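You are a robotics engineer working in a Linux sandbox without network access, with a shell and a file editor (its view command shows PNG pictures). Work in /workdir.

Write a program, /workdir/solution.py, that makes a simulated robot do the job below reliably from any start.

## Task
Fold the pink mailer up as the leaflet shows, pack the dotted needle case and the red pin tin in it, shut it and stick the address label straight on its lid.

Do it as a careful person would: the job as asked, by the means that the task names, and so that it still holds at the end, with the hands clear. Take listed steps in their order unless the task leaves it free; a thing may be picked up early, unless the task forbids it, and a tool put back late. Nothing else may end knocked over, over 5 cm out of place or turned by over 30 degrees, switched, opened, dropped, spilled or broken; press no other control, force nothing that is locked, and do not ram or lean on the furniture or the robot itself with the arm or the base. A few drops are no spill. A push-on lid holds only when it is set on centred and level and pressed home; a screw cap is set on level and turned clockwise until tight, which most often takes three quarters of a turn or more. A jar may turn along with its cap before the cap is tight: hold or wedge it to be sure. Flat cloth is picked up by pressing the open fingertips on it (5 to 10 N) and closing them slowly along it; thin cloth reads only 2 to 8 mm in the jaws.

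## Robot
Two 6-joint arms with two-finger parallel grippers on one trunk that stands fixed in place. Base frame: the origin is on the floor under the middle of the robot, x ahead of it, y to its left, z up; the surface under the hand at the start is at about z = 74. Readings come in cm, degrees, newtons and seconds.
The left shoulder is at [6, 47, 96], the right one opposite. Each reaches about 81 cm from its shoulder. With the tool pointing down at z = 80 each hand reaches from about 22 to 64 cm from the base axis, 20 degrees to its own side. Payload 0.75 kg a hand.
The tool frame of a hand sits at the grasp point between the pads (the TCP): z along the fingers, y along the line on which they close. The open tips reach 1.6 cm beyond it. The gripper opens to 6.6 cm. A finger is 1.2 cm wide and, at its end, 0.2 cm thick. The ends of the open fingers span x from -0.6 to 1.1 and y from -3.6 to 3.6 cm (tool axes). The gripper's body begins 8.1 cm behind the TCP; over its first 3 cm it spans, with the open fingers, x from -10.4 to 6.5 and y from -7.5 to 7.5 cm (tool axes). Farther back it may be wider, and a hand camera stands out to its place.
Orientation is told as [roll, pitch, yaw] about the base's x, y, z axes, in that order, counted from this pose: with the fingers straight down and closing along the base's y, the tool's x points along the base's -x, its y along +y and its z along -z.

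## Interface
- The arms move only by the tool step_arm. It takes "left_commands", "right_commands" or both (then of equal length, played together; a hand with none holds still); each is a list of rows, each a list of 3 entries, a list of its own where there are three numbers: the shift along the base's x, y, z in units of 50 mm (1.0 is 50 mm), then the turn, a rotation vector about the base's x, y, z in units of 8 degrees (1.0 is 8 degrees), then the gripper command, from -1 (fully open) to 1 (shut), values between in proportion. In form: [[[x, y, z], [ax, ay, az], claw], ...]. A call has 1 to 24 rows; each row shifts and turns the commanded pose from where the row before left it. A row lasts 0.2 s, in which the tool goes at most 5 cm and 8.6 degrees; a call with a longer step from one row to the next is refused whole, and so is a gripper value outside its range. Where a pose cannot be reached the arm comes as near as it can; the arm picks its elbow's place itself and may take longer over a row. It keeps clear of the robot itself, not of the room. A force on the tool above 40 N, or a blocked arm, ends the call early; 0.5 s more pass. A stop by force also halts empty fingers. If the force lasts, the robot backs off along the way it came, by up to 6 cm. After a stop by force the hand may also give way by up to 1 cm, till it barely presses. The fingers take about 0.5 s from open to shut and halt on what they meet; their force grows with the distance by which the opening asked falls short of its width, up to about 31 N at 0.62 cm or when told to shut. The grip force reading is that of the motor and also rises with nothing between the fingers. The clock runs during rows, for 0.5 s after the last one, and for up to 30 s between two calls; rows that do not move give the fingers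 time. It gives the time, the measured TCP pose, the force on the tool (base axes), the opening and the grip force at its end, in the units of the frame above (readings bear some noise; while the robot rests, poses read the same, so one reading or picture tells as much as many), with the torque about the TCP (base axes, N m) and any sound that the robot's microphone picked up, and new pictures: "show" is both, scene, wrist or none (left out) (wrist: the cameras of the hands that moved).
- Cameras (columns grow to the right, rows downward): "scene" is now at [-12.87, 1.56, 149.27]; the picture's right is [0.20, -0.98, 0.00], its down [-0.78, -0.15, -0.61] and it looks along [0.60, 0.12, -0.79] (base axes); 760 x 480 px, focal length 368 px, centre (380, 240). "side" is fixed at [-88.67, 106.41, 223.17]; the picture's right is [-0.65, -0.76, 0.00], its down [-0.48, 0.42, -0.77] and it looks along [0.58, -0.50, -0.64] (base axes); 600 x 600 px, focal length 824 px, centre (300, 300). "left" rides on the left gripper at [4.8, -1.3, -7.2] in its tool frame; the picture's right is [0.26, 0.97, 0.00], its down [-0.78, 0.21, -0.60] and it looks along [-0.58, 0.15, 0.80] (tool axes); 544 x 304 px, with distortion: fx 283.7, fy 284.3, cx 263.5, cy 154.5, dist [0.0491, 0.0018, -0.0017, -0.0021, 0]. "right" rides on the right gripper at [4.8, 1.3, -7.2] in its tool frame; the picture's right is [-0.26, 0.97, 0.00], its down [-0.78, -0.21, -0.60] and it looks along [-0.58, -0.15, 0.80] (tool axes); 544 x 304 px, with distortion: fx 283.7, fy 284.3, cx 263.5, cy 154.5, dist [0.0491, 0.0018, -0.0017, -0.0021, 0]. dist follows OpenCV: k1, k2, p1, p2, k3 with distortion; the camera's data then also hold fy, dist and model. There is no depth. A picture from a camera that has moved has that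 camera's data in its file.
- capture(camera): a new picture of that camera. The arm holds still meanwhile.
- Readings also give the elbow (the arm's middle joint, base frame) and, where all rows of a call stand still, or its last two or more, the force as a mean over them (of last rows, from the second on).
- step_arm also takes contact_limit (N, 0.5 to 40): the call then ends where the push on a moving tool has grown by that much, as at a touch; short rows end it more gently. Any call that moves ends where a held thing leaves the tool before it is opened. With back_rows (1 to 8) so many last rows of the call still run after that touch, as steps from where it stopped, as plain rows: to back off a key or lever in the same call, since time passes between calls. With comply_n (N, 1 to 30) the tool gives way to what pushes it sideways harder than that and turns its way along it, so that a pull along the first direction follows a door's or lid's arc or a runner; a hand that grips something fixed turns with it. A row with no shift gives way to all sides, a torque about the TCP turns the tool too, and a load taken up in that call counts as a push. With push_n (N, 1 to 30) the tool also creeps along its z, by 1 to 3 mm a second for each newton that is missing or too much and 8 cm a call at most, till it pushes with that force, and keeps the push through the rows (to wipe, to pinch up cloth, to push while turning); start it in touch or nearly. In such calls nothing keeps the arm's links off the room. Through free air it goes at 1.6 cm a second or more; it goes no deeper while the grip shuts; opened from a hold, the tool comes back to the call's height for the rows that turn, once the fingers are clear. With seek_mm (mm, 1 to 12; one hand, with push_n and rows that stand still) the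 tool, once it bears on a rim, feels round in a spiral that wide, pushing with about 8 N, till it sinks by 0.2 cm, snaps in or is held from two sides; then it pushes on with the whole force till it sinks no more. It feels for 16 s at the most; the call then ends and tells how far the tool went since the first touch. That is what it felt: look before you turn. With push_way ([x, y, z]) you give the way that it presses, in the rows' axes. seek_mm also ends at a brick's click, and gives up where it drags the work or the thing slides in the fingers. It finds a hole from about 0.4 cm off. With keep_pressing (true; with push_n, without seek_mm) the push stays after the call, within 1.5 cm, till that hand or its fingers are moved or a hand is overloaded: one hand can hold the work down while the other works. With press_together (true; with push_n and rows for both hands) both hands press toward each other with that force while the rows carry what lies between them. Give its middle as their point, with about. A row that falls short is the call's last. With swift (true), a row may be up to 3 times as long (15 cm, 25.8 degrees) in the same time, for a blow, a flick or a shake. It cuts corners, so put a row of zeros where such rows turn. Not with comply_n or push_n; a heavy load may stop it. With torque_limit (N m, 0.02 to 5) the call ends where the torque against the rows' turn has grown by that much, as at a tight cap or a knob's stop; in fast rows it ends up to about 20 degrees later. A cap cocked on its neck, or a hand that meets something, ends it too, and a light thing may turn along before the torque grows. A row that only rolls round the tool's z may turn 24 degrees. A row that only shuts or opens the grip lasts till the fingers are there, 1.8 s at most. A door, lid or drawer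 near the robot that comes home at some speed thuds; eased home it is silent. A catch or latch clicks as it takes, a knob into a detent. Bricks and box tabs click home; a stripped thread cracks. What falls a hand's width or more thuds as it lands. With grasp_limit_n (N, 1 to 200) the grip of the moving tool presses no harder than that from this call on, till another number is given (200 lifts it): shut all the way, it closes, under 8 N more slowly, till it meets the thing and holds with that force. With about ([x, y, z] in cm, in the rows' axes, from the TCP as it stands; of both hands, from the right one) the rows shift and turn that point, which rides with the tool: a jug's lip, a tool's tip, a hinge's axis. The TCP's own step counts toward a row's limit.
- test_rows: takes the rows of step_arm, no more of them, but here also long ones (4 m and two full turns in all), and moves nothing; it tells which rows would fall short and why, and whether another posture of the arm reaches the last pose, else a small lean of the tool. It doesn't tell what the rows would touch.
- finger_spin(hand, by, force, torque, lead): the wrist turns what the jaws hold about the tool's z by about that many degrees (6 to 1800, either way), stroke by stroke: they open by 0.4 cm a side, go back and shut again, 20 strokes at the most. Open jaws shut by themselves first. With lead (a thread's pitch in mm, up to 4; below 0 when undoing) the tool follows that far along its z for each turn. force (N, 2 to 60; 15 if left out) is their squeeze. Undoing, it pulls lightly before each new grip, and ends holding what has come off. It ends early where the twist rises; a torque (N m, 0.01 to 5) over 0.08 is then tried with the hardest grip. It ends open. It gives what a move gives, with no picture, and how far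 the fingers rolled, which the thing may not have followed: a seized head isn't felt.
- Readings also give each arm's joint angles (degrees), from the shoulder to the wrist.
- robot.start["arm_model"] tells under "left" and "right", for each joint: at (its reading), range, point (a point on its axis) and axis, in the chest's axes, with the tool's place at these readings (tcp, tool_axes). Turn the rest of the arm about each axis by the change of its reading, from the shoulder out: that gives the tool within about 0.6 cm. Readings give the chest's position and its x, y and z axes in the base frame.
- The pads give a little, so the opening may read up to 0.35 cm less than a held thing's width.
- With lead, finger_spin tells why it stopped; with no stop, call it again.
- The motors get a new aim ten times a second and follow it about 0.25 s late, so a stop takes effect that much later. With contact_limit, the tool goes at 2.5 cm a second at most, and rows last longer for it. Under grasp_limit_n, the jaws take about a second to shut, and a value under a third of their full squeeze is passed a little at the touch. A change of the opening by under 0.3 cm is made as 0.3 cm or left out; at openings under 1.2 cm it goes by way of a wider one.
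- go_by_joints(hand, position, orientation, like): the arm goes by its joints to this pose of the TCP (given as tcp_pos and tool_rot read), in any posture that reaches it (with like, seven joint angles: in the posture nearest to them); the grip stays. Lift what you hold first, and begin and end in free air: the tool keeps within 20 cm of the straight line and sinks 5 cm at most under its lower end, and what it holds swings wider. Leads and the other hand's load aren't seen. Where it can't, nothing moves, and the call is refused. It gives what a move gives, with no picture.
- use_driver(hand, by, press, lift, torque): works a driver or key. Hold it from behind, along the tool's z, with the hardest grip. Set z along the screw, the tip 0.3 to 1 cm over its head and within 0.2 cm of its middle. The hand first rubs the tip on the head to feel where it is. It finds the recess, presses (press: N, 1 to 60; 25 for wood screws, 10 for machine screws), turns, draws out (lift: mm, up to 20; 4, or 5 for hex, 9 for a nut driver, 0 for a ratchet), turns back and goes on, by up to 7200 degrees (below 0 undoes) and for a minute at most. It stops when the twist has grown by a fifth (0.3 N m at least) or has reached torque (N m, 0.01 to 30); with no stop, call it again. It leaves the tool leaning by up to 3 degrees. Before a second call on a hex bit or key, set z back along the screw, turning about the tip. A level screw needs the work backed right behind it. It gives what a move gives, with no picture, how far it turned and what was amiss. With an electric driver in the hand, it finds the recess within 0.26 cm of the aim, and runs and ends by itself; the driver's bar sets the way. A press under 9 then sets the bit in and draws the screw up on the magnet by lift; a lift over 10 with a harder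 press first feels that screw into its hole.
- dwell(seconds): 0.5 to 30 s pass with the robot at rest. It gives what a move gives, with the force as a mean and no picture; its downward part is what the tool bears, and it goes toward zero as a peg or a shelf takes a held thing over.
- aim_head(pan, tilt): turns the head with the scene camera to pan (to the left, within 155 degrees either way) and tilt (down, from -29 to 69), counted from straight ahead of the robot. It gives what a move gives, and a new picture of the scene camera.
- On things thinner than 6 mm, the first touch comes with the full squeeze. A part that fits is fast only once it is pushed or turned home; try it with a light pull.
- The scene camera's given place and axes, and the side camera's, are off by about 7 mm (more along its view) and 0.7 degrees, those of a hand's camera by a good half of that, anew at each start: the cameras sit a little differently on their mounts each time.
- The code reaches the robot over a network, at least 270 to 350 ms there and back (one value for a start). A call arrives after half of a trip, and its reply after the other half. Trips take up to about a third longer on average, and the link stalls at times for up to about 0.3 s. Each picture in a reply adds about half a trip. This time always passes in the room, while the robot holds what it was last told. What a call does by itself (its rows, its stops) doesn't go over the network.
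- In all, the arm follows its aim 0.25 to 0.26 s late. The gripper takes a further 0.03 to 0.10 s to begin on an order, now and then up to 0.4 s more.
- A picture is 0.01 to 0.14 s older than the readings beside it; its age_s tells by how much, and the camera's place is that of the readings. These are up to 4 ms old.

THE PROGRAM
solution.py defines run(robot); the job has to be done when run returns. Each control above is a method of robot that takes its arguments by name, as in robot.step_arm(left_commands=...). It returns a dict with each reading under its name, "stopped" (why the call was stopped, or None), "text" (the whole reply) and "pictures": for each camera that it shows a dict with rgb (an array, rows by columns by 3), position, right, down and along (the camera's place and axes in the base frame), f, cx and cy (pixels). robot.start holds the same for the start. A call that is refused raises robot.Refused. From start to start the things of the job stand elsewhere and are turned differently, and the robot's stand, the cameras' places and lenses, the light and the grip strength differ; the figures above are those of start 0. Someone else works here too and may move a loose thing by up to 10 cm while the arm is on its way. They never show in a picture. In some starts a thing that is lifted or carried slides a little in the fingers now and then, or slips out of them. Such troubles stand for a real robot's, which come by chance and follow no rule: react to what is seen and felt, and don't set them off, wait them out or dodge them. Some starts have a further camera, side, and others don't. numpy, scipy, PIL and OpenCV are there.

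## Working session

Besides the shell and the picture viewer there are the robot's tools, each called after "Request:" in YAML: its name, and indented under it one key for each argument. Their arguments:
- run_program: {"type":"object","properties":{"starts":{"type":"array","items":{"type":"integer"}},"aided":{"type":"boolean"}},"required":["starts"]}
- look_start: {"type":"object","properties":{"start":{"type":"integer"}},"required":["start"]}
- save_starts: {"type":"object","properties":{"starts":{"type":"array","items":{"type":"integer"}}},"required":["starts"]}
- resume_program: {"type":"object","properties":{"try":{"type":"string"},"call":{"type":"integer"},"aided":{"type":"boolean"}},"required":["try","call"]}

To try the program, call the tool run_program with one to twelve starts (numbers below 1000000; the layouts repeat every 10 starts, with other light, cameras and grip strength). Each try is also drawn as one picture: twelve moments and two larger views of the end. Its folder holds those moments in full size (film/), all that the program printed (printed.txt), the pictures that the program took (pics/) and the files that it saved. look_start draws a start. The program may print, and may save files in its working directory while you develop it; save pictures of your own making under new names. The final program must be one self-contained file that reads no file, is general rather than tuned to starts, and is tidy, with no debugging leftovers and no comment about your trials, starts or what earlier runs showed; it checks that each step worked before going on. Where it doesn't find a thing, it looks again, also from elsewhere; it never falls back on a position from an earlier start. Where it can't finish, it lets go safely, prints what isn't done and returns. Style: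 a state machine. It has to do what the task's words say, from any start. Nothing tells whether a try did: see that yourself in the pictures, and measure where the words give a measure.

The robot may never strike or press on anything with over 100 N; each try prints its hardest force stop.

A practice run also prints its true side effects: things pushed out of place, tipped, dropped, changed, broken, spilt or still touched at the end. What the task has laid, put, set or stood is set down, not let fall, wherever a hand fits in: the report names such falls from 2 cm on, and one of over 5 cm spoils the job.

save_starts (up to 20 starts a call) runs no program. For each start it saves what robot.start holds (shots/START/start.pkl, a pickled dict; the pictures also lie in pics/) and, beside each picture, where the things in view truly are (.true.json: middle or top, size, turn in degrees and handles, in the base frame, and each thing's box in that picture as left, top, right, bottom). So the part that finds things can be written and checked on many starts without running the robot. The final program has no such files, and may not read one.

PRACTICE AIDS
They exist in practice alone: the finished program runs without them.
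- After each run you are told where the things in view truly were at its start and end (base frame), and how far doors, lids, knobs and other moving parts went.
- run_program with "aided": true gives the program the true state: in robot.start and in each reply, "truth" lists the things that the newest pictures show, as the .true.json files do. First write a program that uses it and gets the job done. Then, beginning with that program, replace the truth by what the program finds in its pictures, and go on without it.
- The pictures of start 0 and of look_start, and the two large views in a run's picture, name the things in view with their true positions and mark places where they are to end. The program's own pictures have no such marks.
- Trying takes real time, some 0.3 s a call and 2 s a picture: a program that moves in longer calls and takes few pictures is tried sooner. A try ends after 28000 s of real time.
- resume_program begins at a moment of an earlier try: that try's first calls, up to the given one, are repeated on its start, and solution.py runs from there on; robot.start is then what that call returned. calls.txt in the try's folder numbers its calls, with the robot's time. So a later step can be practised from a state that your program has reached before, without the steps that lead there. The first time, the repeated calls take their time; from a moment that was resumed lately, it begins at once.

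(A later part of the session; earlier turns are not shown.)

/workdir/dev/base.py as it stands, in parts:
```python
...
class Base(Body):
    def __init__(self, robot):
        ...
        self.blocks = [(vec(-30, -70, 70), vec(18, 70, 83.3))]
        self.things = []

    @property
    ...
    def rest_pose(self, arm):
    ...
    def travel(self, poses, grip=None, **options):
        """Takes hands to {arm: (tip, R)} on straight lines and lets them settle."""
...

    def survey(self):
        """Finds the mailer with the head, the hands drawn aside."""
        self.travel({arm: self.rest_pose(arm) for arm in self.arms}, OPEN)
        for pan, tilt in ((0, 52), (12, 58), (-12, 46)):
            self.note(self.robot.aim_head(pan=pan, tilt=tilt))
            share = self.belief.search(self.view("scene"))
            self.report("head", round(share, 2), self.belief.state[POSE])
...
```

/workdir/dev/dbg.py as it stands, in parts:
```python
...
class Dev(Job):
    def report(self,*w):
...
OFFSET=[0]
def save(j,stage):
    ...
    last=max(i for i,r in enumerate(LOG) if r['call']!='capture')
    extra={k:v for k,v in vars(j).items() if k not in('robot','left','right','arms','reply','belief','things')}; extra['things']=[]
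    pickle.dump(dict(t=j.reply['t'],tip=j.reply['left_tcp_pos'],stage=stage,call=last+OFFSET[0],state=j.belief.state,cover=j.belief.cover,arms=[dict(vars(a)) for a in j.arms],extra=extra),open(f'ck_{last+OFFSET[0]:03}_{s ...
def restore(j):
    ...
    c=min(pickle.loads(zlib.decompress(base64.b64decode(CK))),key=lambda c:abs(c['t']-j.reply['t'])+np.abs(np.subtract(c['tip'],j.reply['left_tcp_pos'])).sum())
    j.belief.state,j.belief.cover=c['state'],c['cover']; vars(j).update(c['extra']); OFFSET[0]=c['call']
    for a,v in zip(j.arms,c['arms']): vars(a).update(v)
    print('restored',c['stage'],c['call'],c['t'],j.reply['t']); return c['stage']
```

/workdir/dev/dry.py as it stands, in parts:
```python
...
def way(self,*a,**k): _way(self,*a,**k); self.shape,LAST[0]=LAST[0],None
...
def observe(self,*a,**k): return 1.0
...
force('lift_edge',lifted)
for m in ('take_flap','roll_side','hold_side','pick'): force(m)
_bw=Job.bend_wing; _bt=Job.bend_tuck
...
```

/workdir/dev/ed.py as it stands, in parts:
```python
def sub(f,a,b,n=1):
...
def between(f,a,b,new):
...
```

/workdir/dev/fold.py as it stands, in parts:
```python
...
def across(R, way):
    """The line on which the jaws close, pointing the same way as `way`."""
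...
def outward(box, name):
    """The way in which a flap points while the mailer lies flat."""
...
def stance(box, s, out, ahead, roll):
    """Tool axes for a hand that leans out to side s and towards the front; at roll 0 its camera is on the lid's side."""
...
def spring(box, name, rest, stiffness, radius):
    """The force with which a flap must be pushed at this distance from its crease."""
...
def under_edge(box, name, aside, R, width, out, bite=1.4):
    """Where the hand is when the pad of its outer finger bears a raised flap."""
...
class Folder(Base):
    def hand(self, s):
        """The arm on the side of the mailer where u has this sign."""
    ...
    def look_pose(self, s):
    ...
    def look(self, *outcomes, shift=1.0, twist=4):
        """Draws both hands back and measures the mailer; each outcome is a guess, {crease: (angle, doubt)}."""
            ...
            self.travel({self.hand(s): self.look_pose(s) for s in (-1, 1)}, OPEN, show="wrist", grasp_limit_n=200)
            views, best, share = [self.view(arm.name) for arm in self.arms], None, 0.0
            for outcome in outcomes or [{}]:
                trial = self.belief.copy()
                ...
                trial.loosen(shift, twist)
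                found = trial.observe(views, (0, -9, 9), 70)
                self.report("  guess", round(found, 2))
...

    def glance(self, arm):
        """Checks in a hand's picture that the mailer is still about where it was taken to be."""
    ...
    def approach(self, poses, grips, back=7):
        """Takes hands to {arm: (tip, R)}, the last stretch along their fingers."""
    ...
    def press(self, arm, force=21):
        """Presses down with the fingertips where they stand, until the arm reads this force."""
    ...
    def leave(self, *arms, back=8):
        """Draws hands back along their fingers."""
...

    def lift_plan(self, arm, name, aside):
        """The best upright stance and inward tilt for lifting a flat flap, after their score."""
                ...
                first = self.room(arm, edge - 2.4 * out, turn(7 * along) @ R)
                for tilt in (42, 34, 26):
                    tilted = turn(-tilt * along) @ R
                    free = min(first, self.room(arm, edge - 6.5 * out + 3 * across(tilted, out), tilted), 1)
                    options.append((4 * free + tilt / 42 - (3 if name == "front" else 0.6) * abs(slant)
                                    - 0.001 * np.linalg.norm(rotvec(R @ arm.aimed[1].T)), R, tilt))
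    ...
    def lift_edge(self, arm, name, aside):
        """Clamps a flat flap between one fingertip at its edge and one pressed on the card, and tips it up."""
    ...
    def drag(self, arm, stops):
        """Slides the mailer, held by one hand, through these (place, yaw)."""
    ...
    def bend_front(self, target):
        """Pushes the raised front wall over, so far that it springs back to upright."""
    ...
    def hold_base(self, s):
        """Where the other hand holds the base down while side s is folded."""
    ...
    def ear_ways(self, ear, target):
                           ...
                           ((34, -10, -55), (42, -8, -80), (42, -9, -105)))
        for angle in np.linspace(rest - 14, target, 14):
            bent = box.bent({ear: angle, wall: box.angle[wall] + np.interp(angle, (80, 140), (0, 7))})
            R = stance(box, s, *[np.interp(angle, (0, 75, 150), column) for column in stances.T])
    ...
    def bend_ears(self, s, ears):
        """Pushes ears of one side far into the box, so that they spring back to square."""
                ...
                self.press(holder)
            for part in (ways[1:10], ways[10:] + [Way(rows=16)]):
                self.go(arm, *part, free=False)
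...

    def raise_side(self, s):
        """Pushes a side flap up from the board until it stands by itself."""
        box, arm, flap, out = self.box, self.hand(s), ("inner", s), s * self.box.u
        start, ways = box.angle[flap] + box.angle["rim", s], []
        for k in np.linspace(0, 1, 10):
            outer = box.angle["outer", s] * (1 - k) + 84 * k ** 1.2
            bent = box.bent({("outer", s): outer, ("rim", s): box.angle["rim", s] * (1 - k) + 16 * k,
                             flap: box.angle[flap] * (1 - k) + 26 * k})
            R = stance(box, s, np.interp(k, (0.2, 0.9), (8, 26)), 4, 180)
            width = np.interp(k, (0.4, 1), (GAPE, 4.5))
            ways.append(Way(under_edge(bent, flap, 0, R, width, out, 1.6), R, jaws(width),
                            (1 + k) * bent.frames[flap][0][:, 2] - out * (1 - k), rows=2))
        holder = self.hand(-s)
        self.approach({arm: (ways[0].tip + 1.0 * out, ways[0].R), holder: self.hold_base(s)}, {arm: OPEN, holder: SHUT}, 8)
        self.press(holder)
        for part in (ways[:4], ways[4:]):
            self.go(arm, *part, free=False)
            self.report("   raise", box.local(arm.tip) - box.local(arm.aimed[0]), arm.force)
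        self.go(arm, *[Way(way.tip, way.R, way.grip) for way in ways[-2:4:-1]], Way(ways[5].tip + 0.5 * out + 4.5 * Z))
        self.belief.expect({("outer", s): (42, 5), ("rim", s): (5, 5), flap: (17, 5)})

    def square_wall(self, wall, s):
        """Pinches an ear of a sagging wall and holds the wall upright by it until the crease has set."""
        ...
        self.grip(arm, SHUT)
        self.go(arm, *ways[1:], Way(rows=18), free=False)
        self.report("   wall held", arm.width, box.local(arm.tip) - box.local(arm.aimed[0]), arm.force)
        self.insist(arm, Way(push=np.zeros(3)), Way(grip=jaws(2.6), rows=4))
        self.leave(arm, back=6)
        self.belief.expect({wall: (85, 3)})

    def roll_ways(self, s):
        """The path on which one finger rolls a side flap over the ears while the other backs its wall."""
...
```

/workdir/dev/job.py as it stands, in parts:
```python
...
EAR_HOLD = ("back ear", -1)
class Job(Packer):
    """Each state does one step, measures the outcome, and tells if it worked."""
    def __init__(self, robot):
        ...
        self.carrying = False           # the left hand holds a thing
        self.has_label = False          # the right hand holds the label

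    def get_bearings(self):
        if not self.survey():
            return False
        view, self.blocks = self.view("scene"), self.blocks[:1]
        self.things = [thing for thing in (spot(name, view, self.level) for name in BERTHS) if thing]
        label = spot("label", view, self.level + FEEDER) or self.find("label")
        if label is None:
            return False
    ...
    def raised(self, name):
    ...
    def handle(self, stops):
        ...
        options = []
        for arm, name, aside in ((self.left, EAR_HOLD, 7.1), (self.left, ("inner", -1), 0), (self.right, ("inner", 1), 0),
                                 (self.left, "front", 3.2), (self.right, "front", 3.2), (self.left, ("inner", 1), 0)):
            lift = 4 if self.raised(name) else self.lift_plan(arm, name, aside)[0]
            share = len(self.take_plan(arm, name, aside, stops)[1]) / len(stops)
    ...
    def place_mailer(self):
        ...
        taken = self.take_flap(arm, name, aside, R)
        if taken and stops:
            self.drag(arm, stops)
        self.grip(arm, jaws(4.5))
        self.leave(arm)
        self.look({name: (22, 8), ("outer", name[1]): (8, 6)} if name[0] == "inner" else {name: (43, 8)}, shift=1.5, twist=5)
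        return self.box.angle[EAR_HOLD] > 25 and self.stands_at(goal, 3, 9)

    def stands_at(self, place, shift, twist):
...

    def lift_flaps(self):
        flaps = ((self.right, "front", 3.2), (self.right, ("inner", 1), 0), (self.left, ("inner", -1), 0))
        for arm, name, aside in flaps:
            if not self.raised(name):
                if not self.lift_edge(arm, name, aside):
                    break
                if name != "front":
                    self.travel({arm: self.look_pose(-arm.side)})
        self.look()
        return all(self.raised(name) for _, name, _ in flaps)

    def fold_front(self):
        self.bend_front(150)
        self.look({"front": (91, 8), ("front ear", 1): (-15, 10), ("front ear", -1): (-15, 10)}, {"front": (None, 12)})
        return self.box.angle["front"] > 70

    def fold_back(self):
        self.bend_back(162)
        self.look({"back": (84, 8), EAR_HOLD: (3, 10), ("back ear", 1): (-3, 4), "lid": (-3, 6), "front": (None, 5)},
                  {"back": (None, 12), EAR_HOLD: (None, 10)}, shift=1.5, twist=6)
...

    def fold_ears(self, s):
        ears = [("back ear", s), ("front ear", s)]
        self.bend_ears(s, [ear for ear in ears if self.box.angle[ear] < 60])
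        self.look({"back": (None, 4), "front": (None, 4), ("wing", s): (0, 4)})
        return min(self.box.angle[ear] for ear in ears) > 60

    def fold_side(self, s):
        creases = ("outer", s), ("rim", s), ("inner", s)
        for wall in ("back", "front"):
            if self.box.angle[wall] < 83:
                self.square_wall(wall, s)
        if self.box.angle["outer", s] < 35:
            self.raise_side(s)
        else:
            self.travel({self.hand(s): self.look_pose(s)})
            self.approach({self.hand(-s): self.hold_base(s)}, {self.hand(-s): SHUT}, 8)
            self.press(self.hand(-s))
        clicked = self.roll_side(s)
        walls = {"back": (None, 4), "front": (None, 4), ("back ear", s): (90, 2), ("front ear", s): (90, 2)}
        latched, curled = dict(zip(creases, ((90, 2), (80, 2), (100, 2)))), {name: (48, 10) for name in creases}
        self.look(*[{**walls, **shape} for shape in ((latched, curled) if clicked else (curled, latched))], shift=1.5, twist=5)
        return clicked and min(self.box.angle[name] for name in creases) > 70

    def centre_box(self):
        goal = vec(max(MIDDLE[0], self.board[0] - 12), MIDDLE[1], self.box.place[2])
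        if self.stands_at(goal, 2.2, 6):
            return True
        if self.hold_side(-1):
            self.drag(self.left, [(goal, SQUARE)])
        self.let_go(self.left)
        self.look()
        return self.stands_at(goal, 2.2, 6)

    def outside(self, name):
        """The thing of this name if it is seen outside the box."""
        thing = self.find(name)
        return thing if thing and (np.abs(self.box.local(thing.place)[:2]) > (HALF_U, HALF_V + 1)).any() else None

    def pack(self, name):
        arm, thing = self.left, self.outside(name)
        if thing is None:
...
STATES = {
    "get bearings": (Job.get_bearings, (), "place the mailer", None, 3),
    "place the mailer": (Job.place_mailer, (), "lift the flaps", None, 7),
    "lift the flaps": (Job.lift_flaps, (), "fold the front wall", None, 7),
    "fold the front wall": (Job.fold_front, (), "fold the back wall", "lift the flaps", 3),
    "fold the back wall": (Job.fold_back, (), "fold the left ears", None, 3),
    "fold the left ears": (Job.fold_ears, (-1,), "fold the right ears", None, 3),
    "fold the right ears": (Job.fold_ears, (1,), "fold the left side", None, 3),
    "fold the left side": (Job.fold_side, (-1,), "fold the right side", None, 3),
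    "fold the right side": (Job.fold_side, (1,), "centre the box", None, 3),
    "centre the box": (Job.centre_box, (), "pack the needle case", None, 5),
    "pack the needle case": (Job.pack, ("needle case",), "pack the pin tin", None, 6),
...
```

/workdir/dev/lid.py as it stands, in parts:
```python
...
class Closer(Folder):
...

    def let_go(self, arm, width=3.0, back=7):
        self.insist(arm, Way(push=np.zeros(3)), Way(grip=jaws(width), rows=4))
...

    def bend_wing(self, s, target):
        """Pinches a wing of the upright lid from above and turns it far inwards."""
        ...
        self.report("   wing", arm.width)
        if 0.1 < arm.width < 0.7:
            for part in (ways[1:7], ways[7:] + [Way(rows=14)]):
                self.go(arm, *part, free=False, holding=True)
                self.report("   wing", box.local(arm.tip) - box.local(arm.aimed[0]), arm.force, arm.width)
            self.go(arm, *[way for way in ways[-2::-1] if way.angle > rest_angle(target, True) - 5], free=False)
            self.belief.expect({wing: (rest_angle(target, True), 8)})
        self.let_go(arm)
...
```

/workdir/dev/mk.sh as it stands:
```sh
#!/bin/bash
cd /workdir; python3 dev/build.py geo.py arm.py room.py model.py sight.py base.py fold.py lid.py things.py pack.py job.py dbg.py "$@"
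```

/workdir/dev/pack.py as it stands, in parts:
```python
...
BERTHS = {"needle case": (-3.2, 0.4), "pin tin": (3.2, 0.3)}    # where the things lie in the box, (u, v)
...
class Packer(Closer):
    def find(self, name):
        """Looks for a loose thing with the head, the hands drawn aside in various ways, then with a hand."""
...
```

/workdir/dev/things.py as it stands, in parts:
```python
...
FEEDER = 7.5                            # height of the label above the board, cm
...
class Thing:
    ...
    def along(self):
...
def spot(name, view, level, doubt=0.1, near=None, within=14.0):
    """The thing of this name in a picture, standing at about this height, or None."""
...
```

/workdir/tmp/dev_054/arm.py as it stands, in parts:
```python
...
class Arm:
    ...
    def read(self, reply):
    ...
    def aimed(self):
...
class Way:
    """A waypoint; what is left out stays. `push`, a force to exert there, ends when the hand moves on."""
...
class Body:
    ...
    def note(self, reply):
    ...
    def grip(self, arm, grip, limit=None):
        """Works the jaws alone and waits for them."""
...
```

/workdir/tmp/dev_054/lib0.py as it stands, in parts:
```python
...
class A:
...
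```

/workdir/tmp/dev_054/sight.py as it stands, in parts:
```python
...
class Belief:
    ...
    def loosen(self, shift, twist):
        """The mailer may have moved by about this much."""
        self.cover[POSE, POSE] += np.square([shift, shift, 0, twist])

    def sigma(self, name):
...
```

```bash
cd /workdir/dev; cp -r /workdir/dev /workdir/tmp/dev_055; python3 - <<'E'
from ed import *
sub('sight.py','''        """The mailer may have moved by about this much."""
        self.cover[POSE, POSE] += np.square([shift, shift, 0, twist])
''','''        """The mailer may have moved by about this much, and its creases a little."""
        self.cover[POSE, POSE] += np.square([shift, shift, 0, twist])
        self.cover[ANGLES, ANGLES] = np.maximum(self.cover[ANGLES, ANGLES], 4)
''')
sub('fold.py','''            views, best, share = [self.view(arm.name) for arm in self.arms], None, 0.0
''','''            self.views, best, share = [self.view(arm.name) for arm in self.arms], None, 0.0
''')
sub('fold.py','trial.observe(views, (0, -9, 9), 70)','trial.observe(self.views, (0, -9, 9), 70)')
sub('fold.py','''    def glance(self, arm):''','''    def shown(self, name):
        """Whether the last look has confirmed the edges of a panel."""
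        for view in self.views:
            view.correct(self.belief.state)
        agree, count = self.belief.agreement(self.views, self.box, [NAMES.index(name)])
        self.report("  shown", name, agree, count)
        return agree >= max(0.45 * count, 5)

    def glance(self, arm):''')
sub('base.py','''        self.things = []
''','''        self.things, self.views = [], []
''')
sub('fold.py','''    def lift_plan(self, arm, name, aside):''','''    def free_spot(self, flap):
        """The place along a side flap's edge, from its middle, where no loose thing is in a finger's way."""
        def space(aside):
            finger = self.box.at(flap[1] * (FLAP_U + 1.2), aside)
            return min([np.linalg.norm(finger - thing.place) - thing.radius for thing in self.things] + [2.5]) - 0.1 * abs(aside)

        return max((0, -1.7, 1.7, -3.3, 3.3), key=space)

    def lift_plan(self, arm, name, aside):''')
sub('fold.py','''                for tilt in (42, 34, 26):''','''                for tilt in (42, 37, 32, 27):''')
sub('fold.py','''(3 if name == "front" else 0.6) * abs(slant)''','''(3 if name == "front" else 1.2) * abs(slant)''')
sub('fold.py','''        for angle in np.linspace(rest - 14, target, 14):
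            bent = box.bent({ear: angle, wall''','''        for angle in np.linspace(-26 if t > 0 else -46, target, 15):
            bent = box.bent({ear: angle, wall''')
sub('fold.py','''            for part in (ways[1:10], ways[10:] + [Way(rows=16)]):''','''            for part in (ways[1:11], ways[11:] + [Way(rows=16)]):''')
between('fold.py','    def raise_side(self, s):','    def square_wall(','''    def raise_side(self, s):
        """Pushes a side flap up from the board until it stands by itself."""
        box, arm, holder, flap, out, ways = self.box, self.hand(s), self.hand(-s), ("inner", s), s * self.box.u, []
        aside = self.free_spot(flap)
        for k in np.linspace(0, 1, 10):
            bent = box.bent({("outer", s): box.angle["outer", s] * (1 - k) + 86 * k ** 1.3,
                             ("rim", s): box.angle["rim", s] * (1 - k) + 12 * k,
                             flap: np.interp(k, (0, 0.4), (box.angle[flap], 32))})
            R = stance(box, s, np.interp(k, (0.2, 0.9), (8, 26)), 4, 180)
            width = np.interp(k, (0.4, 1), (GAPE, 4.5))
            ways.append(Way(under_edge(bent, flap, np.interp(k, (0.2, 0.6), (aside, 0)), R, width, out, 2.6), R, jaws(width),
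                            (1 + k) * bent.frames[flap][0][:, 2] - out * (1 - k), rows=2))
        self.approach({arm: (ways[0].tip + 0.8 * out, ways[0].R), holder: self.hold_base(s)}, {arm: OPEN, holder: SHUT}, 8)
        self.press(holder)
        for part in (ways[:4], ways[4:]):
            self.go(arm, *part, free=False)
            self.report("   raise", box.local(arm.tip) - box.local(arm.aimed[0]), arm.force)
        self.go(arm, *[Way(way.tip, way.R, way.grip) for way in ways[-2:4:-1]], Way(ways[5].tip + 0.5 * out + 6 * Z))
        self.leave(holder, back=9)

''')
sub('fold.py','''        self.go(arm, *ways[1:], Way(rows=18), free=False)
        self.report("   wall held", arm.width, box.local(arm.tip) - box.local(arm.aimed[0]), arm.force)
        self.insist(arm, Way(push=np.zeros(3)), Way(grip=jaws(2.6), rows=4))
        self.leave(arm, back=6)
        self.belief.expect({wall: (85, 3)})
''','''        if 0.1 < arm.width < 0.7:
            self.go(arm, *ways[1:], Way(rows=18), free=False)
            self.belief.expect({wall: (84, 4)})
        self.report("   wall held", arm.width, box.local(arm.tip) - box.local(arm.aimed[0]), arm.force)
        self.let_go(arm, 2.6, 6)
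''')
between('fold.py','    def roll_ways(self, s):',None,'''    def upright_ways(self, s):
        """The path that stands a side wall up: one finger pushes just past its rim, or the other below a rim already curled."""
        box, wall, out, ways = self.box, ("outer", s), s * self.box.u, []
        curled, rest = box.angle["rim", s] + box.angle["inner", s] > 70, min(box.angle[wall], 55)
        for angle in np.linspace(rest - 16, 91, 6):
            bent = box.bent({wall: angle})
            R = stance(box, s, np.interp(angle, (50, 91), (42, 25)) if curled else 25, 6, 180)
            if curled:
                tip, width = bent.at(s * (HALF_U + 4.4), 0, -SKIN, wall) - across(R, out) * GAPE / 2, GAPE
            else:
                tip, width = bent.at(s * (INNER_U + 1.0), 0, -SKIN - 0.15, ("inner", s)) + across(R, out) * 1.5, 3.0
            ways.append(Way(tip, R, jaws(width), spring(bent, wall, rest, 0.4, 6), rows=3))
        if curled:
            return ways + [Way(tip + across(R, out) * (GAPE - width) / 2, R, jaws(width), ways[-1].push, rows=2)
                           for width in (5.6, 4.6, 3.6)]
        return ways + self.roll_ways(s, ((20, 27, 1.0, 25, 1.5, 6), (40, 30, 1.1, 25, 1.5, 6), (60, 32, 1.3, 25, 1.2, 5)))

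    def roll_ways(self, s, stages):
        """The path on which one finger rolls a side flap over the ears while the other backs its wall.

        A stage is (rim angle, inner angle, the finger's distance from the inner crease, lean, slack of the other
        finger, force). The distance starts short and only grows: else the inner crease takes all of the bend.
        """
        box, flap, out, ways = self.box, ("inner", s), s * self.box.u, []
        corner = box.at(s * (HALF_U + SKIN), 0, 5.6)
        for rim, inner, reach, lean, slack, force in stages:
            bent = box.bent({("outer", s): 90.5, ("rim", s): rim, flap: inner})
            R = stance(box, s, lean, np.interp(lean, (5, 25), (28, 6)), 180)
            finger = bent.at(s * (INNER_U + reach), 0, -SKIN - 0.15, flap)
            width = min(max(((corner - finger) @ out + slack) / cos(lean), (corner - finger) @ across(R, out)), GAPE)
            push = force * (bent.frames[flap][0][:, 2] if rim + inner < 90 else -Z)
            ways.append(Way(finger + across(R, out) * width / 2, R, jaws(width), push, rows=3))
        return ways

    def latch(self, arm, way, out):
        """Squeezes a rolled side shut and strokes it down, which sets its tab into the slot."""
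        clicks, width = self.clicks, GAPE * (1 - way.grip) / 2
        self.go(arm, way, *[Way(way.tip + across(way.R, out) * (width - narrower) / 2, way.R, jaws(narrower), -2 * Z, rows=3)
                            for narrower in np.linspace(width, 1.6, 4)[1:]], free=False, grasp_limit_n=22)
        self.grip(arm, SHUT, 22)
        self.report("   squeezed", arm.width)
        for limit, force in ((7, 13), (6, 17), (9, 21)):
            if self.clicks == clicks and arm.width < 1.3:
                self.go(arm, Way(rows=3), Way(push=-force * Z, rows=5), Way(rows=6), free=False, grasp_limit_n=limit)
                self.report("   pressed", limit, self.box.local(arm.tip), arm.width, arm.force)

    def roll_side(self, s):
        """Rolls a raised side flap over the ears and into its slot."""
        arm, holder, first = self.hand(s), self.hand(-s), self.upright_ways(s)
        ways = self.roll_ways(s, ((78, 35, 1.8, 25, 0.7, 4), (86, 42, 2.5, 20, 0.3, 3), (90, 49, 3.2, 10, 0.1, 2),
                                  (90, 55, 3.8, 0, 0, 1), (90, 60, 4.3, -8, 0, 1)))
        self.approach({arm: (first[0].tip, first[0].R), holder: self.hold_base(s)}, {arm: first[0].grip, holder: SHUT}, 8)
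        self.press(holder)
        for part in (first[1:6], first[6:8], first[8:] + ways[:2]):
            self.go(arm, *part, free=False)
            self.report("   over", self.box.local(arm.tip) - self.box.local(arm.aimed[0]), arm.force, arm.width)
        self.leave(holder, back=9)
        self.travel({holder: self.look_pose(-s)}, OPEN)
        self.go(arm, *ways[2:], free=False)
        self.report("   over", self.box.local(arm.tip) - self.box.local(arm.aimed[0]), arm.force, arm.width)
        self.latch(arm, ways[-1], s * self.box.u)
        self.let_go(arm, 3.0, 8)
        self.report("   left")

    def press_rim(self, s):
        """Presses on the rim of a side whose tab sits in its slot, until the tab clicks home."""
        box, arm, clicks = self.box, self.hand(s), self.clicks
        self.approach({arm: (box.at(7.85 * s, -0.5, 5.9), stance(box, s, 0, 22, -90))}, {arm: SHUT}, 5)
        for force in (14, 21, 28):
            if self.clicks == clicks:
                self.press(arm, force)
                self.go(arm, Way(rows=6), free=False)
                self.report("   rim", box.local(arm.tip))
        self.leave(arm, back=6)
''')
s=open('lid.py').read(); i=s.index('    def let_go('); j=s.index('    def bend_wing('); blk=s[i:j]; open('lid.py','w').write(s[:i]+s[j:])
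sub('fold.py','    def free_spot(self',blk+'    def free_spot(self')

# job
sub('job.py','''        self.has_label = False          # the right hand holds the label
''','''        self.has_label = False          # the right hand holds the label
        self.heard = {}                 # side: the count of clicks before it was first rolled over

    def note_things(self):
        view = self.view("scene")
        self.things = [thing for thing in (spot(name, view, self.level) for name in BERTHS) if thing]
''')
sub('job.py','''        view, self.blocks = self.view("scene"), self.blocks[:1]
        self.things = [thing for thing in (spot(name, view, self.level) for name in BERTHS) if thing]
        label = spot("label", view, self.level + FEEDER) or self.find("label")
''','''        self.note_things()
        self.blocks = self.blocks[:1]
        label = spot("label", self.view("scene"), self.level + FEEDER) or self.find("label")
''')
sub('job.py','''        for arm, name, aside in ((self.left, EAR_HOLD, 7.1), (self.left, ("inner", -1), 0), (self.right, ("inner", 1), 0),
                                 (self.left, "front", 3.2), (self.right, "front", 3.2), (self.left, ("inner", 1), 0)):
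''','''        for arm, name in ((self.left, EAR_HOLD), (self.left, ("inner", -1)), (self.right, ("inner", 1)),
                          (self.left, "front"), (self.right, "front"), (self.left, ("inner", 1))):
            aside = self.free_spot(name)
''')
sub('fold.py','''        """The place along a side flap's edge, from its middle, where no loose thing is in a finger's way."""
''','''        """The place along a flap's free edge at which to take it: one where no loose thing is in a finger's way."""
''')
sub('fold.py','''        return max((0, -1.7, 1.7, -3.3, 3.3), key=space)
''','''        if flap[0] == "inner":
            return max((0, -1.7, 1.7, -3.3, 3.3), key=space)
        return 3.2 if flap == "front" else 7.1
''')
sub('job.py','''        if taken and stops:
            self.drag(arm, stops)
''','''        if taken and stops:
            # A side flap straightens out before it pulls the mailer along.
            out, (place, yaw) = outward(self.box, name), stops[-1]
            slack = np.clip((place - self.box.place) @ out, 0, 2.5) * out * (name[0] == "inner")
            self.drag(arm, stops[:-1] + [(place + slack, yaw)])
            self.belief.state[POSE[:3]] -= slack
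''')
between('job.py','    def lift_flaps(self):','    def fold_back(','''    def lift_flaps(self):
        flaps = ((self.right, "front"), (self.right, ("inner", 1)), (self.left, ("inner", -1)))
        self.survey_pose()
        self.note_things()
        for arm, name in flaps:
            if not self.raised(name):
                if not self.lift_edge(arm, name, self.free_spot(name)):
                    break
                if name != "front":
                    self.travel({arm: self.look_pose(-arm.side)})
        self.look()
        return all(self.raised(name) for _, name in flaps)

    def fold_front(self):
        self.bend_front(150)
        self.look({"front": (88, 5), ("front ear", 1): (-22, 6), ("front ear", -1): (-22, 6)})
        return self.box.angle["front"] > 70

''')
between('job.py','    def fold_ears(self, s):','    def centre_box(','''    def fold_ears(self, s):
        ears = [ear for ear in (("back ear", s), ("front ear", s)) if self.box.angle[ear] < 60]
        self.bend_ears(s, ears)
        self.look({"back": (None, 4), "front": (None, 4), ("wing", s): (0, 4)})
        self.belief.expect({ear: (-15, 10) for ear in ears if not self.shown(ear)})
        return all(self.box.angle[ear] > 60 for ear in ears)

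    def square_walls(self):
        for wall in ("back", "front"):
            if self.box.angle[wall] < 83:
                self.square_wall(wall, -1)
        self.look()
        return min(self.box.angle["back"], self.box.angle["front"]) > 76

    def stand_side(self, s):
        flap = ("inner", s)
        if self.raised(flap) or self.lift_edge(self.hand(s), flap, self.free_spot(flap)):
            self.raise_side(s)
            self.look({("outer", s): (42, 6), ("rim", s): (4, 3), flap: (18, 6)}, {("outer", s): (None, 10), flap: (None, 8)})
        else:
            self.look()
        return self.box.angle["outer", s] > 30

    def side_shut(self, s):
        """Looks whether a side wall stands doubled, or has sprung open again."""
        creases = ("outer", s), ("rim", s), ("inner", s)
        walls = {"back": (None, 4), "front": (None, 4)}
        shut = {**walls, **dict(zip(creases, ((90, 2), (79, 2), (101, 2)))), ("back ear", s): (90, 2), ("front ear", s): (90, 2)}
        curled = {**walls, **dict(zip(creases, ((52, 8), (40, 10), (64, 10))))}
        self.look(*((shut,) if self.clicks > self.heard[s] else (curled, shut)), shift=1.5, twist=5)
        return min(self.box.angle[name] for name in creases) > 70

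    def fold_side(self, s):
        self.heard.setdefault(s, self.clicks)
        self.roll_side(s)
        return self.side_shut(s)

    def latch_side(self, s):
        if self.clicks > self.heard[s]:
            return True
        self.press_rim(s)
        return self.side_shut(s) and self.clicks > self.heard[s]

''')
sub('job.py','''(1,), "fold the left side", None, 3),
    "fold the left side": (Job.fold_side, (-1,), "fold the right side", None, 3),
    "fold the right side": (Job.fold_side, (1,), "centre the box", None, 3),
''','''(1,), "square the walls", None, 3),
    "square the walls": (Job.square_walls, (), "raise the left side", None, 3),
    "raise the left side": (Job.stand_side, (-1,), "fold the left side", None, 4),
    "fold the left side": (Job.fold_side, (-1,), "latch the left side", None, 4),
    "latch the left side": (Job.latch_side, (-1,), "raise the right side", "fold the left side", 4),
    "raise the right side": (Job.stand_side, (1,), "fold the right side", None, 4),
    "fold the right side": (Job.fold_side, (1,), "latch the right side", None, 4),
    "latch the right side": (Job.latch_side, (1,), "centre the box", "fold the right side", 4),
''')
sub('base.py','''    def survey(self):
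        """Finds the mailer with the head, the hands drawn aside."""
        self.travel({arm: self.rest_pose(arm) for arm in self.arms}, OPEN)
        for pan, tilt in ((0, 52), (12, 58), (-12, 46)):
            self.note(self.robot.aim_head(pan=pan, tilt=tilt))
''','''    def survey_pose(self, pan=0, tilt=52):
        """Draws the hands aside and turns the head to the board."""
        self.travel({arm: self.rest_pose(arm) for arm in self.arms}, OPEN)
        self.note(self.robot.aim_head(pan=pan, tilt=tilt))

    def survey(self):
        """Finds the mailer with the head."""
        for pan, tilt in ((0, 52), (12, 58), (-12, 46)):
            self.survey_pose(pan, tilt)
''')
sub('dbg.py',"""'belief','things')}; extra['things']=[]""","""'belief','things','views')}; extra['things']=[dict(vars(t)) for t in j.things]""")
sub('dbg.py',"""vars(j).update(c['extra']); OFFSET[0]=c['call']
""","""vars(j).update(c['extra']); OFFSET[0]=c['call']
    for k,v in enumerate(j.things): j.things[k]=object.__new__(Thing); vars(j.things[k]).update(v)
    j.visits={**dict.fromkeys(STATES,0),**j.visits}
""")
sub('dry.py',"for m in ('take_flap','roll_side','hold_side','pick'): force(m)","""for m in ('take_flap','hold_side','pick'): force(m)
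Job.shown=lambda s,n:True
import os
def clicked(self,s): self.clicks+=1
_ss=Job.side_shut
def side_shut(self,s):
    r=_ss(self,s)
    if not r and self.visits[f"fold the {'left' if s<0 else 'right'} side"]>=int(os.environ.get('TRY',1)): self.clicks+=1; r=_ss(self,s); self.clicks-=1
    return r
Job.side_shut=side_shut; force('press_rim',clicked)""")
E
cd ..; dev/mk.sh; TRY=2 dev/d.sh 2 "front wall" | awk '/centre/{exit} {print}' | head -50
```

```text
== start 2
    [bend_front:1206] l finger-('back ear', -1) 0.4 @6
    [bend_front:1207] l finger-('back ear', -1) 0.4 @0
    [bend_front:1209] l finger-('back ear', -1) 0.4 @0
    [bend_front:1212] l finger-('back ear', -1) 0.4 @0; 
    [bend_front:1213] l finger-('back ear', -1) 0.4 @0
    [bend_back:1235] l rail-('inner', -1) 0.0 @6
    [bend_back:1237] l rail-('inner', -1) 0.5 @0
    [bend_ears:1273] l finger-('back ear', -1) 0.6 @2; r cube-('wing', 1) 0.2 @3; 
    [bend_ears:1276] l d405-('wing', -1) 0.2 @0
    [bend_ears:1273] l finger-('front ear', -1) 0.0 @0; l rail-('wing', -1) 0.2 @9
    [bend_ears:1273] l rail-('wing', -1) 0.0 @2; 
    [bend_ears:1276] l rail-('wing', -1) 0.0 @0
    [bend_ears:1269] l finger-('front ear', -1) 0.3 @4
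    [bend_ears:1271] l finger-('front ear', -1) 0.3 @0
    [bend_ears:1273] l finger-('front ear', -1) 0.3 @0
    [bend_ears:1273] l finger-('front ear', -1) 0.3 @0; r finger-('back ear', 1) 0.6 @2; l cube-('wing', -1) 0.2 @3; 
    [bend_ears:1276] r d405-('wing', 1) 0.2 @0
    [bend_ears:1273] l finger-('front ear', -1) 0.3 @9; r finger-('front ear', 1) 0.0 @0; r rail-('wing', 1) 0.2 @9
    [bend_ears:1273] l finger-('front ear', -1) 0.2 @1; r rail-('wing', 1) 0.0 @2; 
    [bend_ears:1276] r rail-('wing', 1) 0.0 @0
    [bend_ears:1278] l finger-('front ear', -1) 0.3 @0
    [raise_side:1292] r finger-('front ear', 1) 0.3 @4
    [raise_side:1293] r finger-('front ear', 1) 0.3 @0
    [raise_side:1295] r finger-('front ear', 1) 0.3 @0; l finger-('inner', -1) 0.6 @1
    [raise_side:1295] r finger-('front ear', 1) 0.3 @0
    [raise_side:1298] r finger-('front ear', 1) 0.3 @0
    [roll_side:1368] l finger-('inner', -1) 0.0 @4; r finger-('front ear', 1) 0.3 @4
    [roll_side:1369] r finger-('front ear', 1) 0.3 @0
    [roll_side:1371] l finger-('inner', -1) -0.1 @0; r finger-('front ear', 1) 0.3 @0
    [roll_side:1371] r finger-('front ear', 1) 0.3 @0
    [roll_side:1373] r finger-('front ear', 1) 0.3 @0
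    [roll_side:1375] l finger-('outer', -1) 0.0 @1; 
    [latch:1354] l finger-('outer', -1) -0.1 @1; l finger-('inner', -1) 0.0 @3
    [latch:1360] l finger-('front ear', -1) 0.0 @0
    [insist:320] l finger-('front ear', -1) 0.0 @0
    [roll_side:1368] r finger-('front ear', 1) 0.3 @4
    [roll_side:1369] r finger-('front ear', 1) 0.3 @0
    [roll_side:1371] r finger-('front ear', 1) 0.3 @0; hands 0.6 @4
    [roll_side:1371] r finger-('front ear', 1) 0.3 @1
```

```bash
cd /workdir; cat > dev/e28.py <<'E'
def tweak(j,state):
    STATES["latch the right side"]=STATES["latch the right side"][:2]+(None,)+STATES["latch the right side"][3:]
    for k in j.visits: j.visits[k]=0
    if state=='fold the left side' and j.box.angle['outer',-1]<30: return 'square the walls'
E
dev/mk.sh e28.py runs/055_start24/ck_119* runs/055_start28/ck_149* runs/055_start29/ck_121*; ls runs/055_start2{4,8,9}/ck_*left_side*
```

```text
runs/055_start24/ck_119_fold_the_left_side.pkl
runs/055_start24/ck_150_fold_the_left_side.pkl
runs/055_start28/ck_149_fold_the_left_side.pkl
runs/055_start28/ck_181_fold_the_left_side.pkl
runs/055_start29/ck_121_fold_the_left_side.pkl
runs/055_start29/ck_158_fold_the_left_side.pkl
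runs/055_start29/ck_207_fold_the_left_side.pkl
```

Request:
resume_program:
  try: "055_start24"
  call: 119
  aided: true

```text
start 24: the program ran to its end; ended at 726 s after 117 calls; force stops 2, the hardest at 53 N; side effects: none; picture: runs/056_start24/film.png
truly, at the start (base frame, cm): pink mailer middle [33.8, -4.3, 75.0], turned -57.0 degrees; dotted needle case middle [50.6, 22.1, 75.7], turned 36.0 degrees; pink mailer inside top [34.1, -4.1, 75.2], turned -57.0 degrees; red pin tin middle [29.9, 30.0, 75.7], turned 141.0 degrees; address label middle [36.9, -32.4, 82.4], turned -93.0 degrees; pink mailer left back ear middle [34.7, 8.5, 75.0], turned to 0.0 degrees (shut 90.0, open 0.0); pink mailer left wall top middle [26.1, 7.6, 75.0], turned to -0.0 degrees (shut 90.0, open 0.0); pink mailer left lid wing middle [41.9, 12.0, 75.0], turned to 0.0 degrees (shut 90.0, open 0.0); pink mailer left inner wall middle [24.4, 10.1, 75.0], turned to -0.0 degrees (shut 90.0, open 0.0); pink mailer left outer wall middle [27.7, 5.0, 75.0], turned to 0.0 degrees (shut 90.0, open 0.0); pink mailer back wall middle [40.4, 0.0, 75.0], turned to -0.0 degrees (shut 90.0, open 0.0); pink mailer lid middle [46.9, 4.3, 75.0], turned to -0.0 degrees (shut 90.0, open 0.0); pink mailer left front ear middle [21.7, 0.1, 75.0], turned to -0.0 degrees (shut 90.0, open 0.0); black project board middle [37.9, -3.4, 74.4], turned -93.0 degrees; pink mailer right front ear middle [32.9, -17.1, 75.0], turned to -0.0 degrees (shut 90.0, open 0.0); pink mailer right outer wall middle [39.8, -13.6, 75.0], turned to 0.0 degrees (shut 90.0, open 0.0)
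truly, at the end (base frame, cm): pink mailer middle [25.7, -1.5, 75.0], turned -75.0 degrees; dotted needle case middle [50.7, 22.2, 75.7], turned 36.0 degrees; pink mailer inside top [26.1, -1.4, 75.2], turned -75.0 degrees; red pin tin middle [30.0, 30.1, 75.7], turned 141.0 degrees; address label middle [37.0, -32.3, 82.4], turned -93.0 degrees; label feeder middle [41.5, -32.6, 78.6], turned -93.0 degrees; pink mailer right inner wall middle [30.1, -18.0, 75.9], turned to 17.7 degrees (shut 90.0, open 0.0); pink mailer left lid wing middle [30.3, 9.2, 85.4], turned to 0.3 degrees (shut 90.0, open 0.0); pink mailer right wall top middle [29.4, -15.2, 75.1], turned to 0.0 degrees (shut 90.0, open 0.0); pink mailer right lid wing middle [35.0, -8.5, 85.4], turned to 0.3 degrees (shut 90.0, open 0.0); pink mailer left wall top middle [22.5, 10.6, 79.1], turned to 35.1 degrees (shut 90.0, open 0.0); pink mailer left inner wall middle [23.1, 8.4, 80.7], turned to 73.5 degrees (shut 90.0, open 0.0); pink mailer right front ear middle [24.6, -10.3, 78.0], turned to 83.2 degrees (shut 90.0, open 0.0); pink mailer right outer wall middle [28.6, -12.2, 75.1], turned to 0.3 degrees (shut 90.0, open 0.0); pink mailer right back ear middle [31.2, -8.5, 78.0], turned to 84.0 degrees (shut 90.0, open 0.0); pink mailer left back ear middle [27.0, 7.5, 78.0], turned to 79.4 degrees (shut 90.0, open 0.0)
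truly, parts that move: pink mailer left back ear turns from 90 (shut) to 0 (open) degrees: 0 at the start, -17.1 to 148.4 on the way, 79.4 at the end; pink mailer left wall top turns from 90 (shut) to 0 (open) degrees: -0 at the start, -2.3 to 62.1 on the way, 35.1 at the end; pink mailer left lid wing turns from 90 (shut) to 0 (open) degrees: 0 at the start, 0 to 0.4 on the way, 0.3 at the end; pink mailer left inner wall turns from 90 (shut) to 0 (open) degrees: -0 at the start, -0 to 126.6 on the way, 73.5 at the end; pink mailer left outer wall turns from 90 (shut) to 0 (open) degrees: 0 at the start, -0.2 to 91.7 on the way, 42.5 at the end; pink mailer back wall turns from 90 (shut) to 0 (open) degrees: -0 at the start, -0.2 to 142.1 on the way, 78.6 at the end; pink mailer lid turns from 90 (shut) to 0 (open) degrees: -0 at the start, -0.3 to 1.3 on the way, -0.1 at the end; pink mailer left front ear turns from 90 (shut) to 0 (open) degrees: -0 at the start, -55.9 to 142.1 on the way, 80.6 at the end
```

Request:
resume_program:
  try: "055_start29"
  call: 121
  aided: true

```text
start 29: the program ran to its end; ended at 711 s after 104 calls; force stops 0; side effects: none; picture: runs/057_start29/film.png
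truly, at the start (base frame, cm): pink mailer middle [40.2, 1.2, 75.0], turned -92.0 degrees; dotted needle case middle [63.4, 25.4, 75.7], turned -116.0 degrees; pink mailer inside top [40.6, 1.2, 75.2], turned -92.0 degrees; red pin tin middle [31.4, 24.9, 75.7], turned -109.0 degrees; address label middle [46.9, -28.0, 82.4], turned -92.0 degrees; pink mailer right front ear middle [32.2, -8.8, 75.0], turned to -0.0 degrees (shut 90.0, open 0.0); pink mailer right wall top middle [39.8, -12.9, 75.0], turned to -0.0 degrees (shut 90.0, open 0.0); pink mailer right outer wall middle [39.9, -9.8, 75.0], turned to 0.0 degrees (shut 90.0, open 0.0); pink mailer right inner wall middle [39.7, -15.9, 75.0], turned to -0.0 degrees (shut 90.0, open 0.0); pink mailer left front ear middle [32.7, 11.7, 75.0], turned to -0.0 degrees (shut 90.0, open 0.0); pink mailer front wall middle [32.3, 1.5, 75.0], turned to 0.0 degrees (shut 90.0, open 0.0); pink mailer right back ear middle [47.7, -9.2, 75.0], turned to 0.0 degrees (shut 90.0, open 0.0); pink mailer left wall top middle [40.6, 15.4, 75.0], turned to -0.0 degrees (shut 90.0, open 0.0); pink mailer left inner wall middle [40.7, 18.4, 75.0], turned to -0.0 degrees (shut 90.0, open 0.0); pink mailer left outer wall middle [40.5, 12.3, 75.0], turned to 0.0 degrees (shut 90.0, open 0.0); pink mailer back wall middle [48.1, 1.0, 75.0], turned to -0.0 degrees (shut 90.0, open 0.0)
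truly, at the end (base frame, cm): pink mailer middle [26.8, 2.6, 74.6], turned -72.0 degrees; dotted needle case middle [63.5, 25.4, 75.7], turned -116.0 degrees; pink mailer inside top [27.1, 2.7, 74.8], turned -72.0 degrees; red pin tin middle [30.8, 25.9, 75.7], turned -106.0 degrees; address label middle [47.0, -27.9, 82.4], turned -92.0 degrees; pink mailer left lid wing middle [28.7, 13.8, 85.5], turned to 0.9 degrees (shut 90.0, open 0.0); pink mailer left wall top middle [22.2, 13.7, 78.4], turned to 34.1 degrees (shut 90.0, open 0.0); pink mailer left inner wall middle [22.7, 11.4, 79.9], turned to 71.6 degrees (shut 90.0, open 0.0); pink mailer tuck flap middle [31.6, 5.6, 93.4], turned to -0.0 degrees (shut 90.0, open 0.0); pink mailer right inner wall middle [31.9, -13.5, 76.9], turned to 20.6 degrees (shut 90.0, open 0.0); pink mailer left back ear middle [26.9, 11.5, 77.7], turned to 84.3 degrees (shut 90.0, open 0.0); label feeder middle [51.5, -28.0, 78.6], turned -92.0 degrees; pink mailer left outer wall middle [23.2, 12.1, 76.1], turned to 52.5 degrees (shut 90.0, open 0.0); pink mailer lid middle [31.6, 5.1, 86.1], turned to -0.3 degrees (shut 90.0, open 0.0); pink mailer right wall top middle [31.2, -10.8, 75.7], turned to 0.1 degrees (shut 90.0, open 0.0); pink mailer left front ear middle [20.5, 9.4, 76.2], turned to 82.4 degrees (shut 90.0, open 0.0)
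truly, parts that move: pink mailer right front ear turns from 90 (shut) to 0 (open) degrees: -0 at the start, -34.8 to 144.6 on the way, 81.2 at the end; pink mailer right wall top turns from 90 (shut) to 0 (open) degrees: -0 at the start, -0.6 to 9.2 on the way, 0.1 at the end; pink mailer right outer wall turns from 90 (shut) to 0 (open) degrees: 0 at the start, -0.2 to 0.7 on the way, 0.6 at the end; pink mailer right inner wall turns from 90 (shut) to 0 (open) degrees: -0 at the start, -0 to 49.1 on the way, 20.6 at the end; pink mailer left front ear turns from 90 (shut) to 0 (open) degrees: -0 at the start, -34.8 to 145.3 on the way, 82.4 at the end; pink mailer front wall turns from 90 (shut) to 0 (open) degrees: 0 at the start, 0 to 148.6 on the way, 81 at the end; pink mailer right back ear turns from 90 (shut) to 0 (open) degrees: 0 at the start, -15.3 to 149.7 on the way, 84.2 at the end; pink mailer left wall top turns from 90 (shut) to 0 (open) degrees: -0 at the start, -2.2 to 61.6 on the way, 34.1 at the end
```

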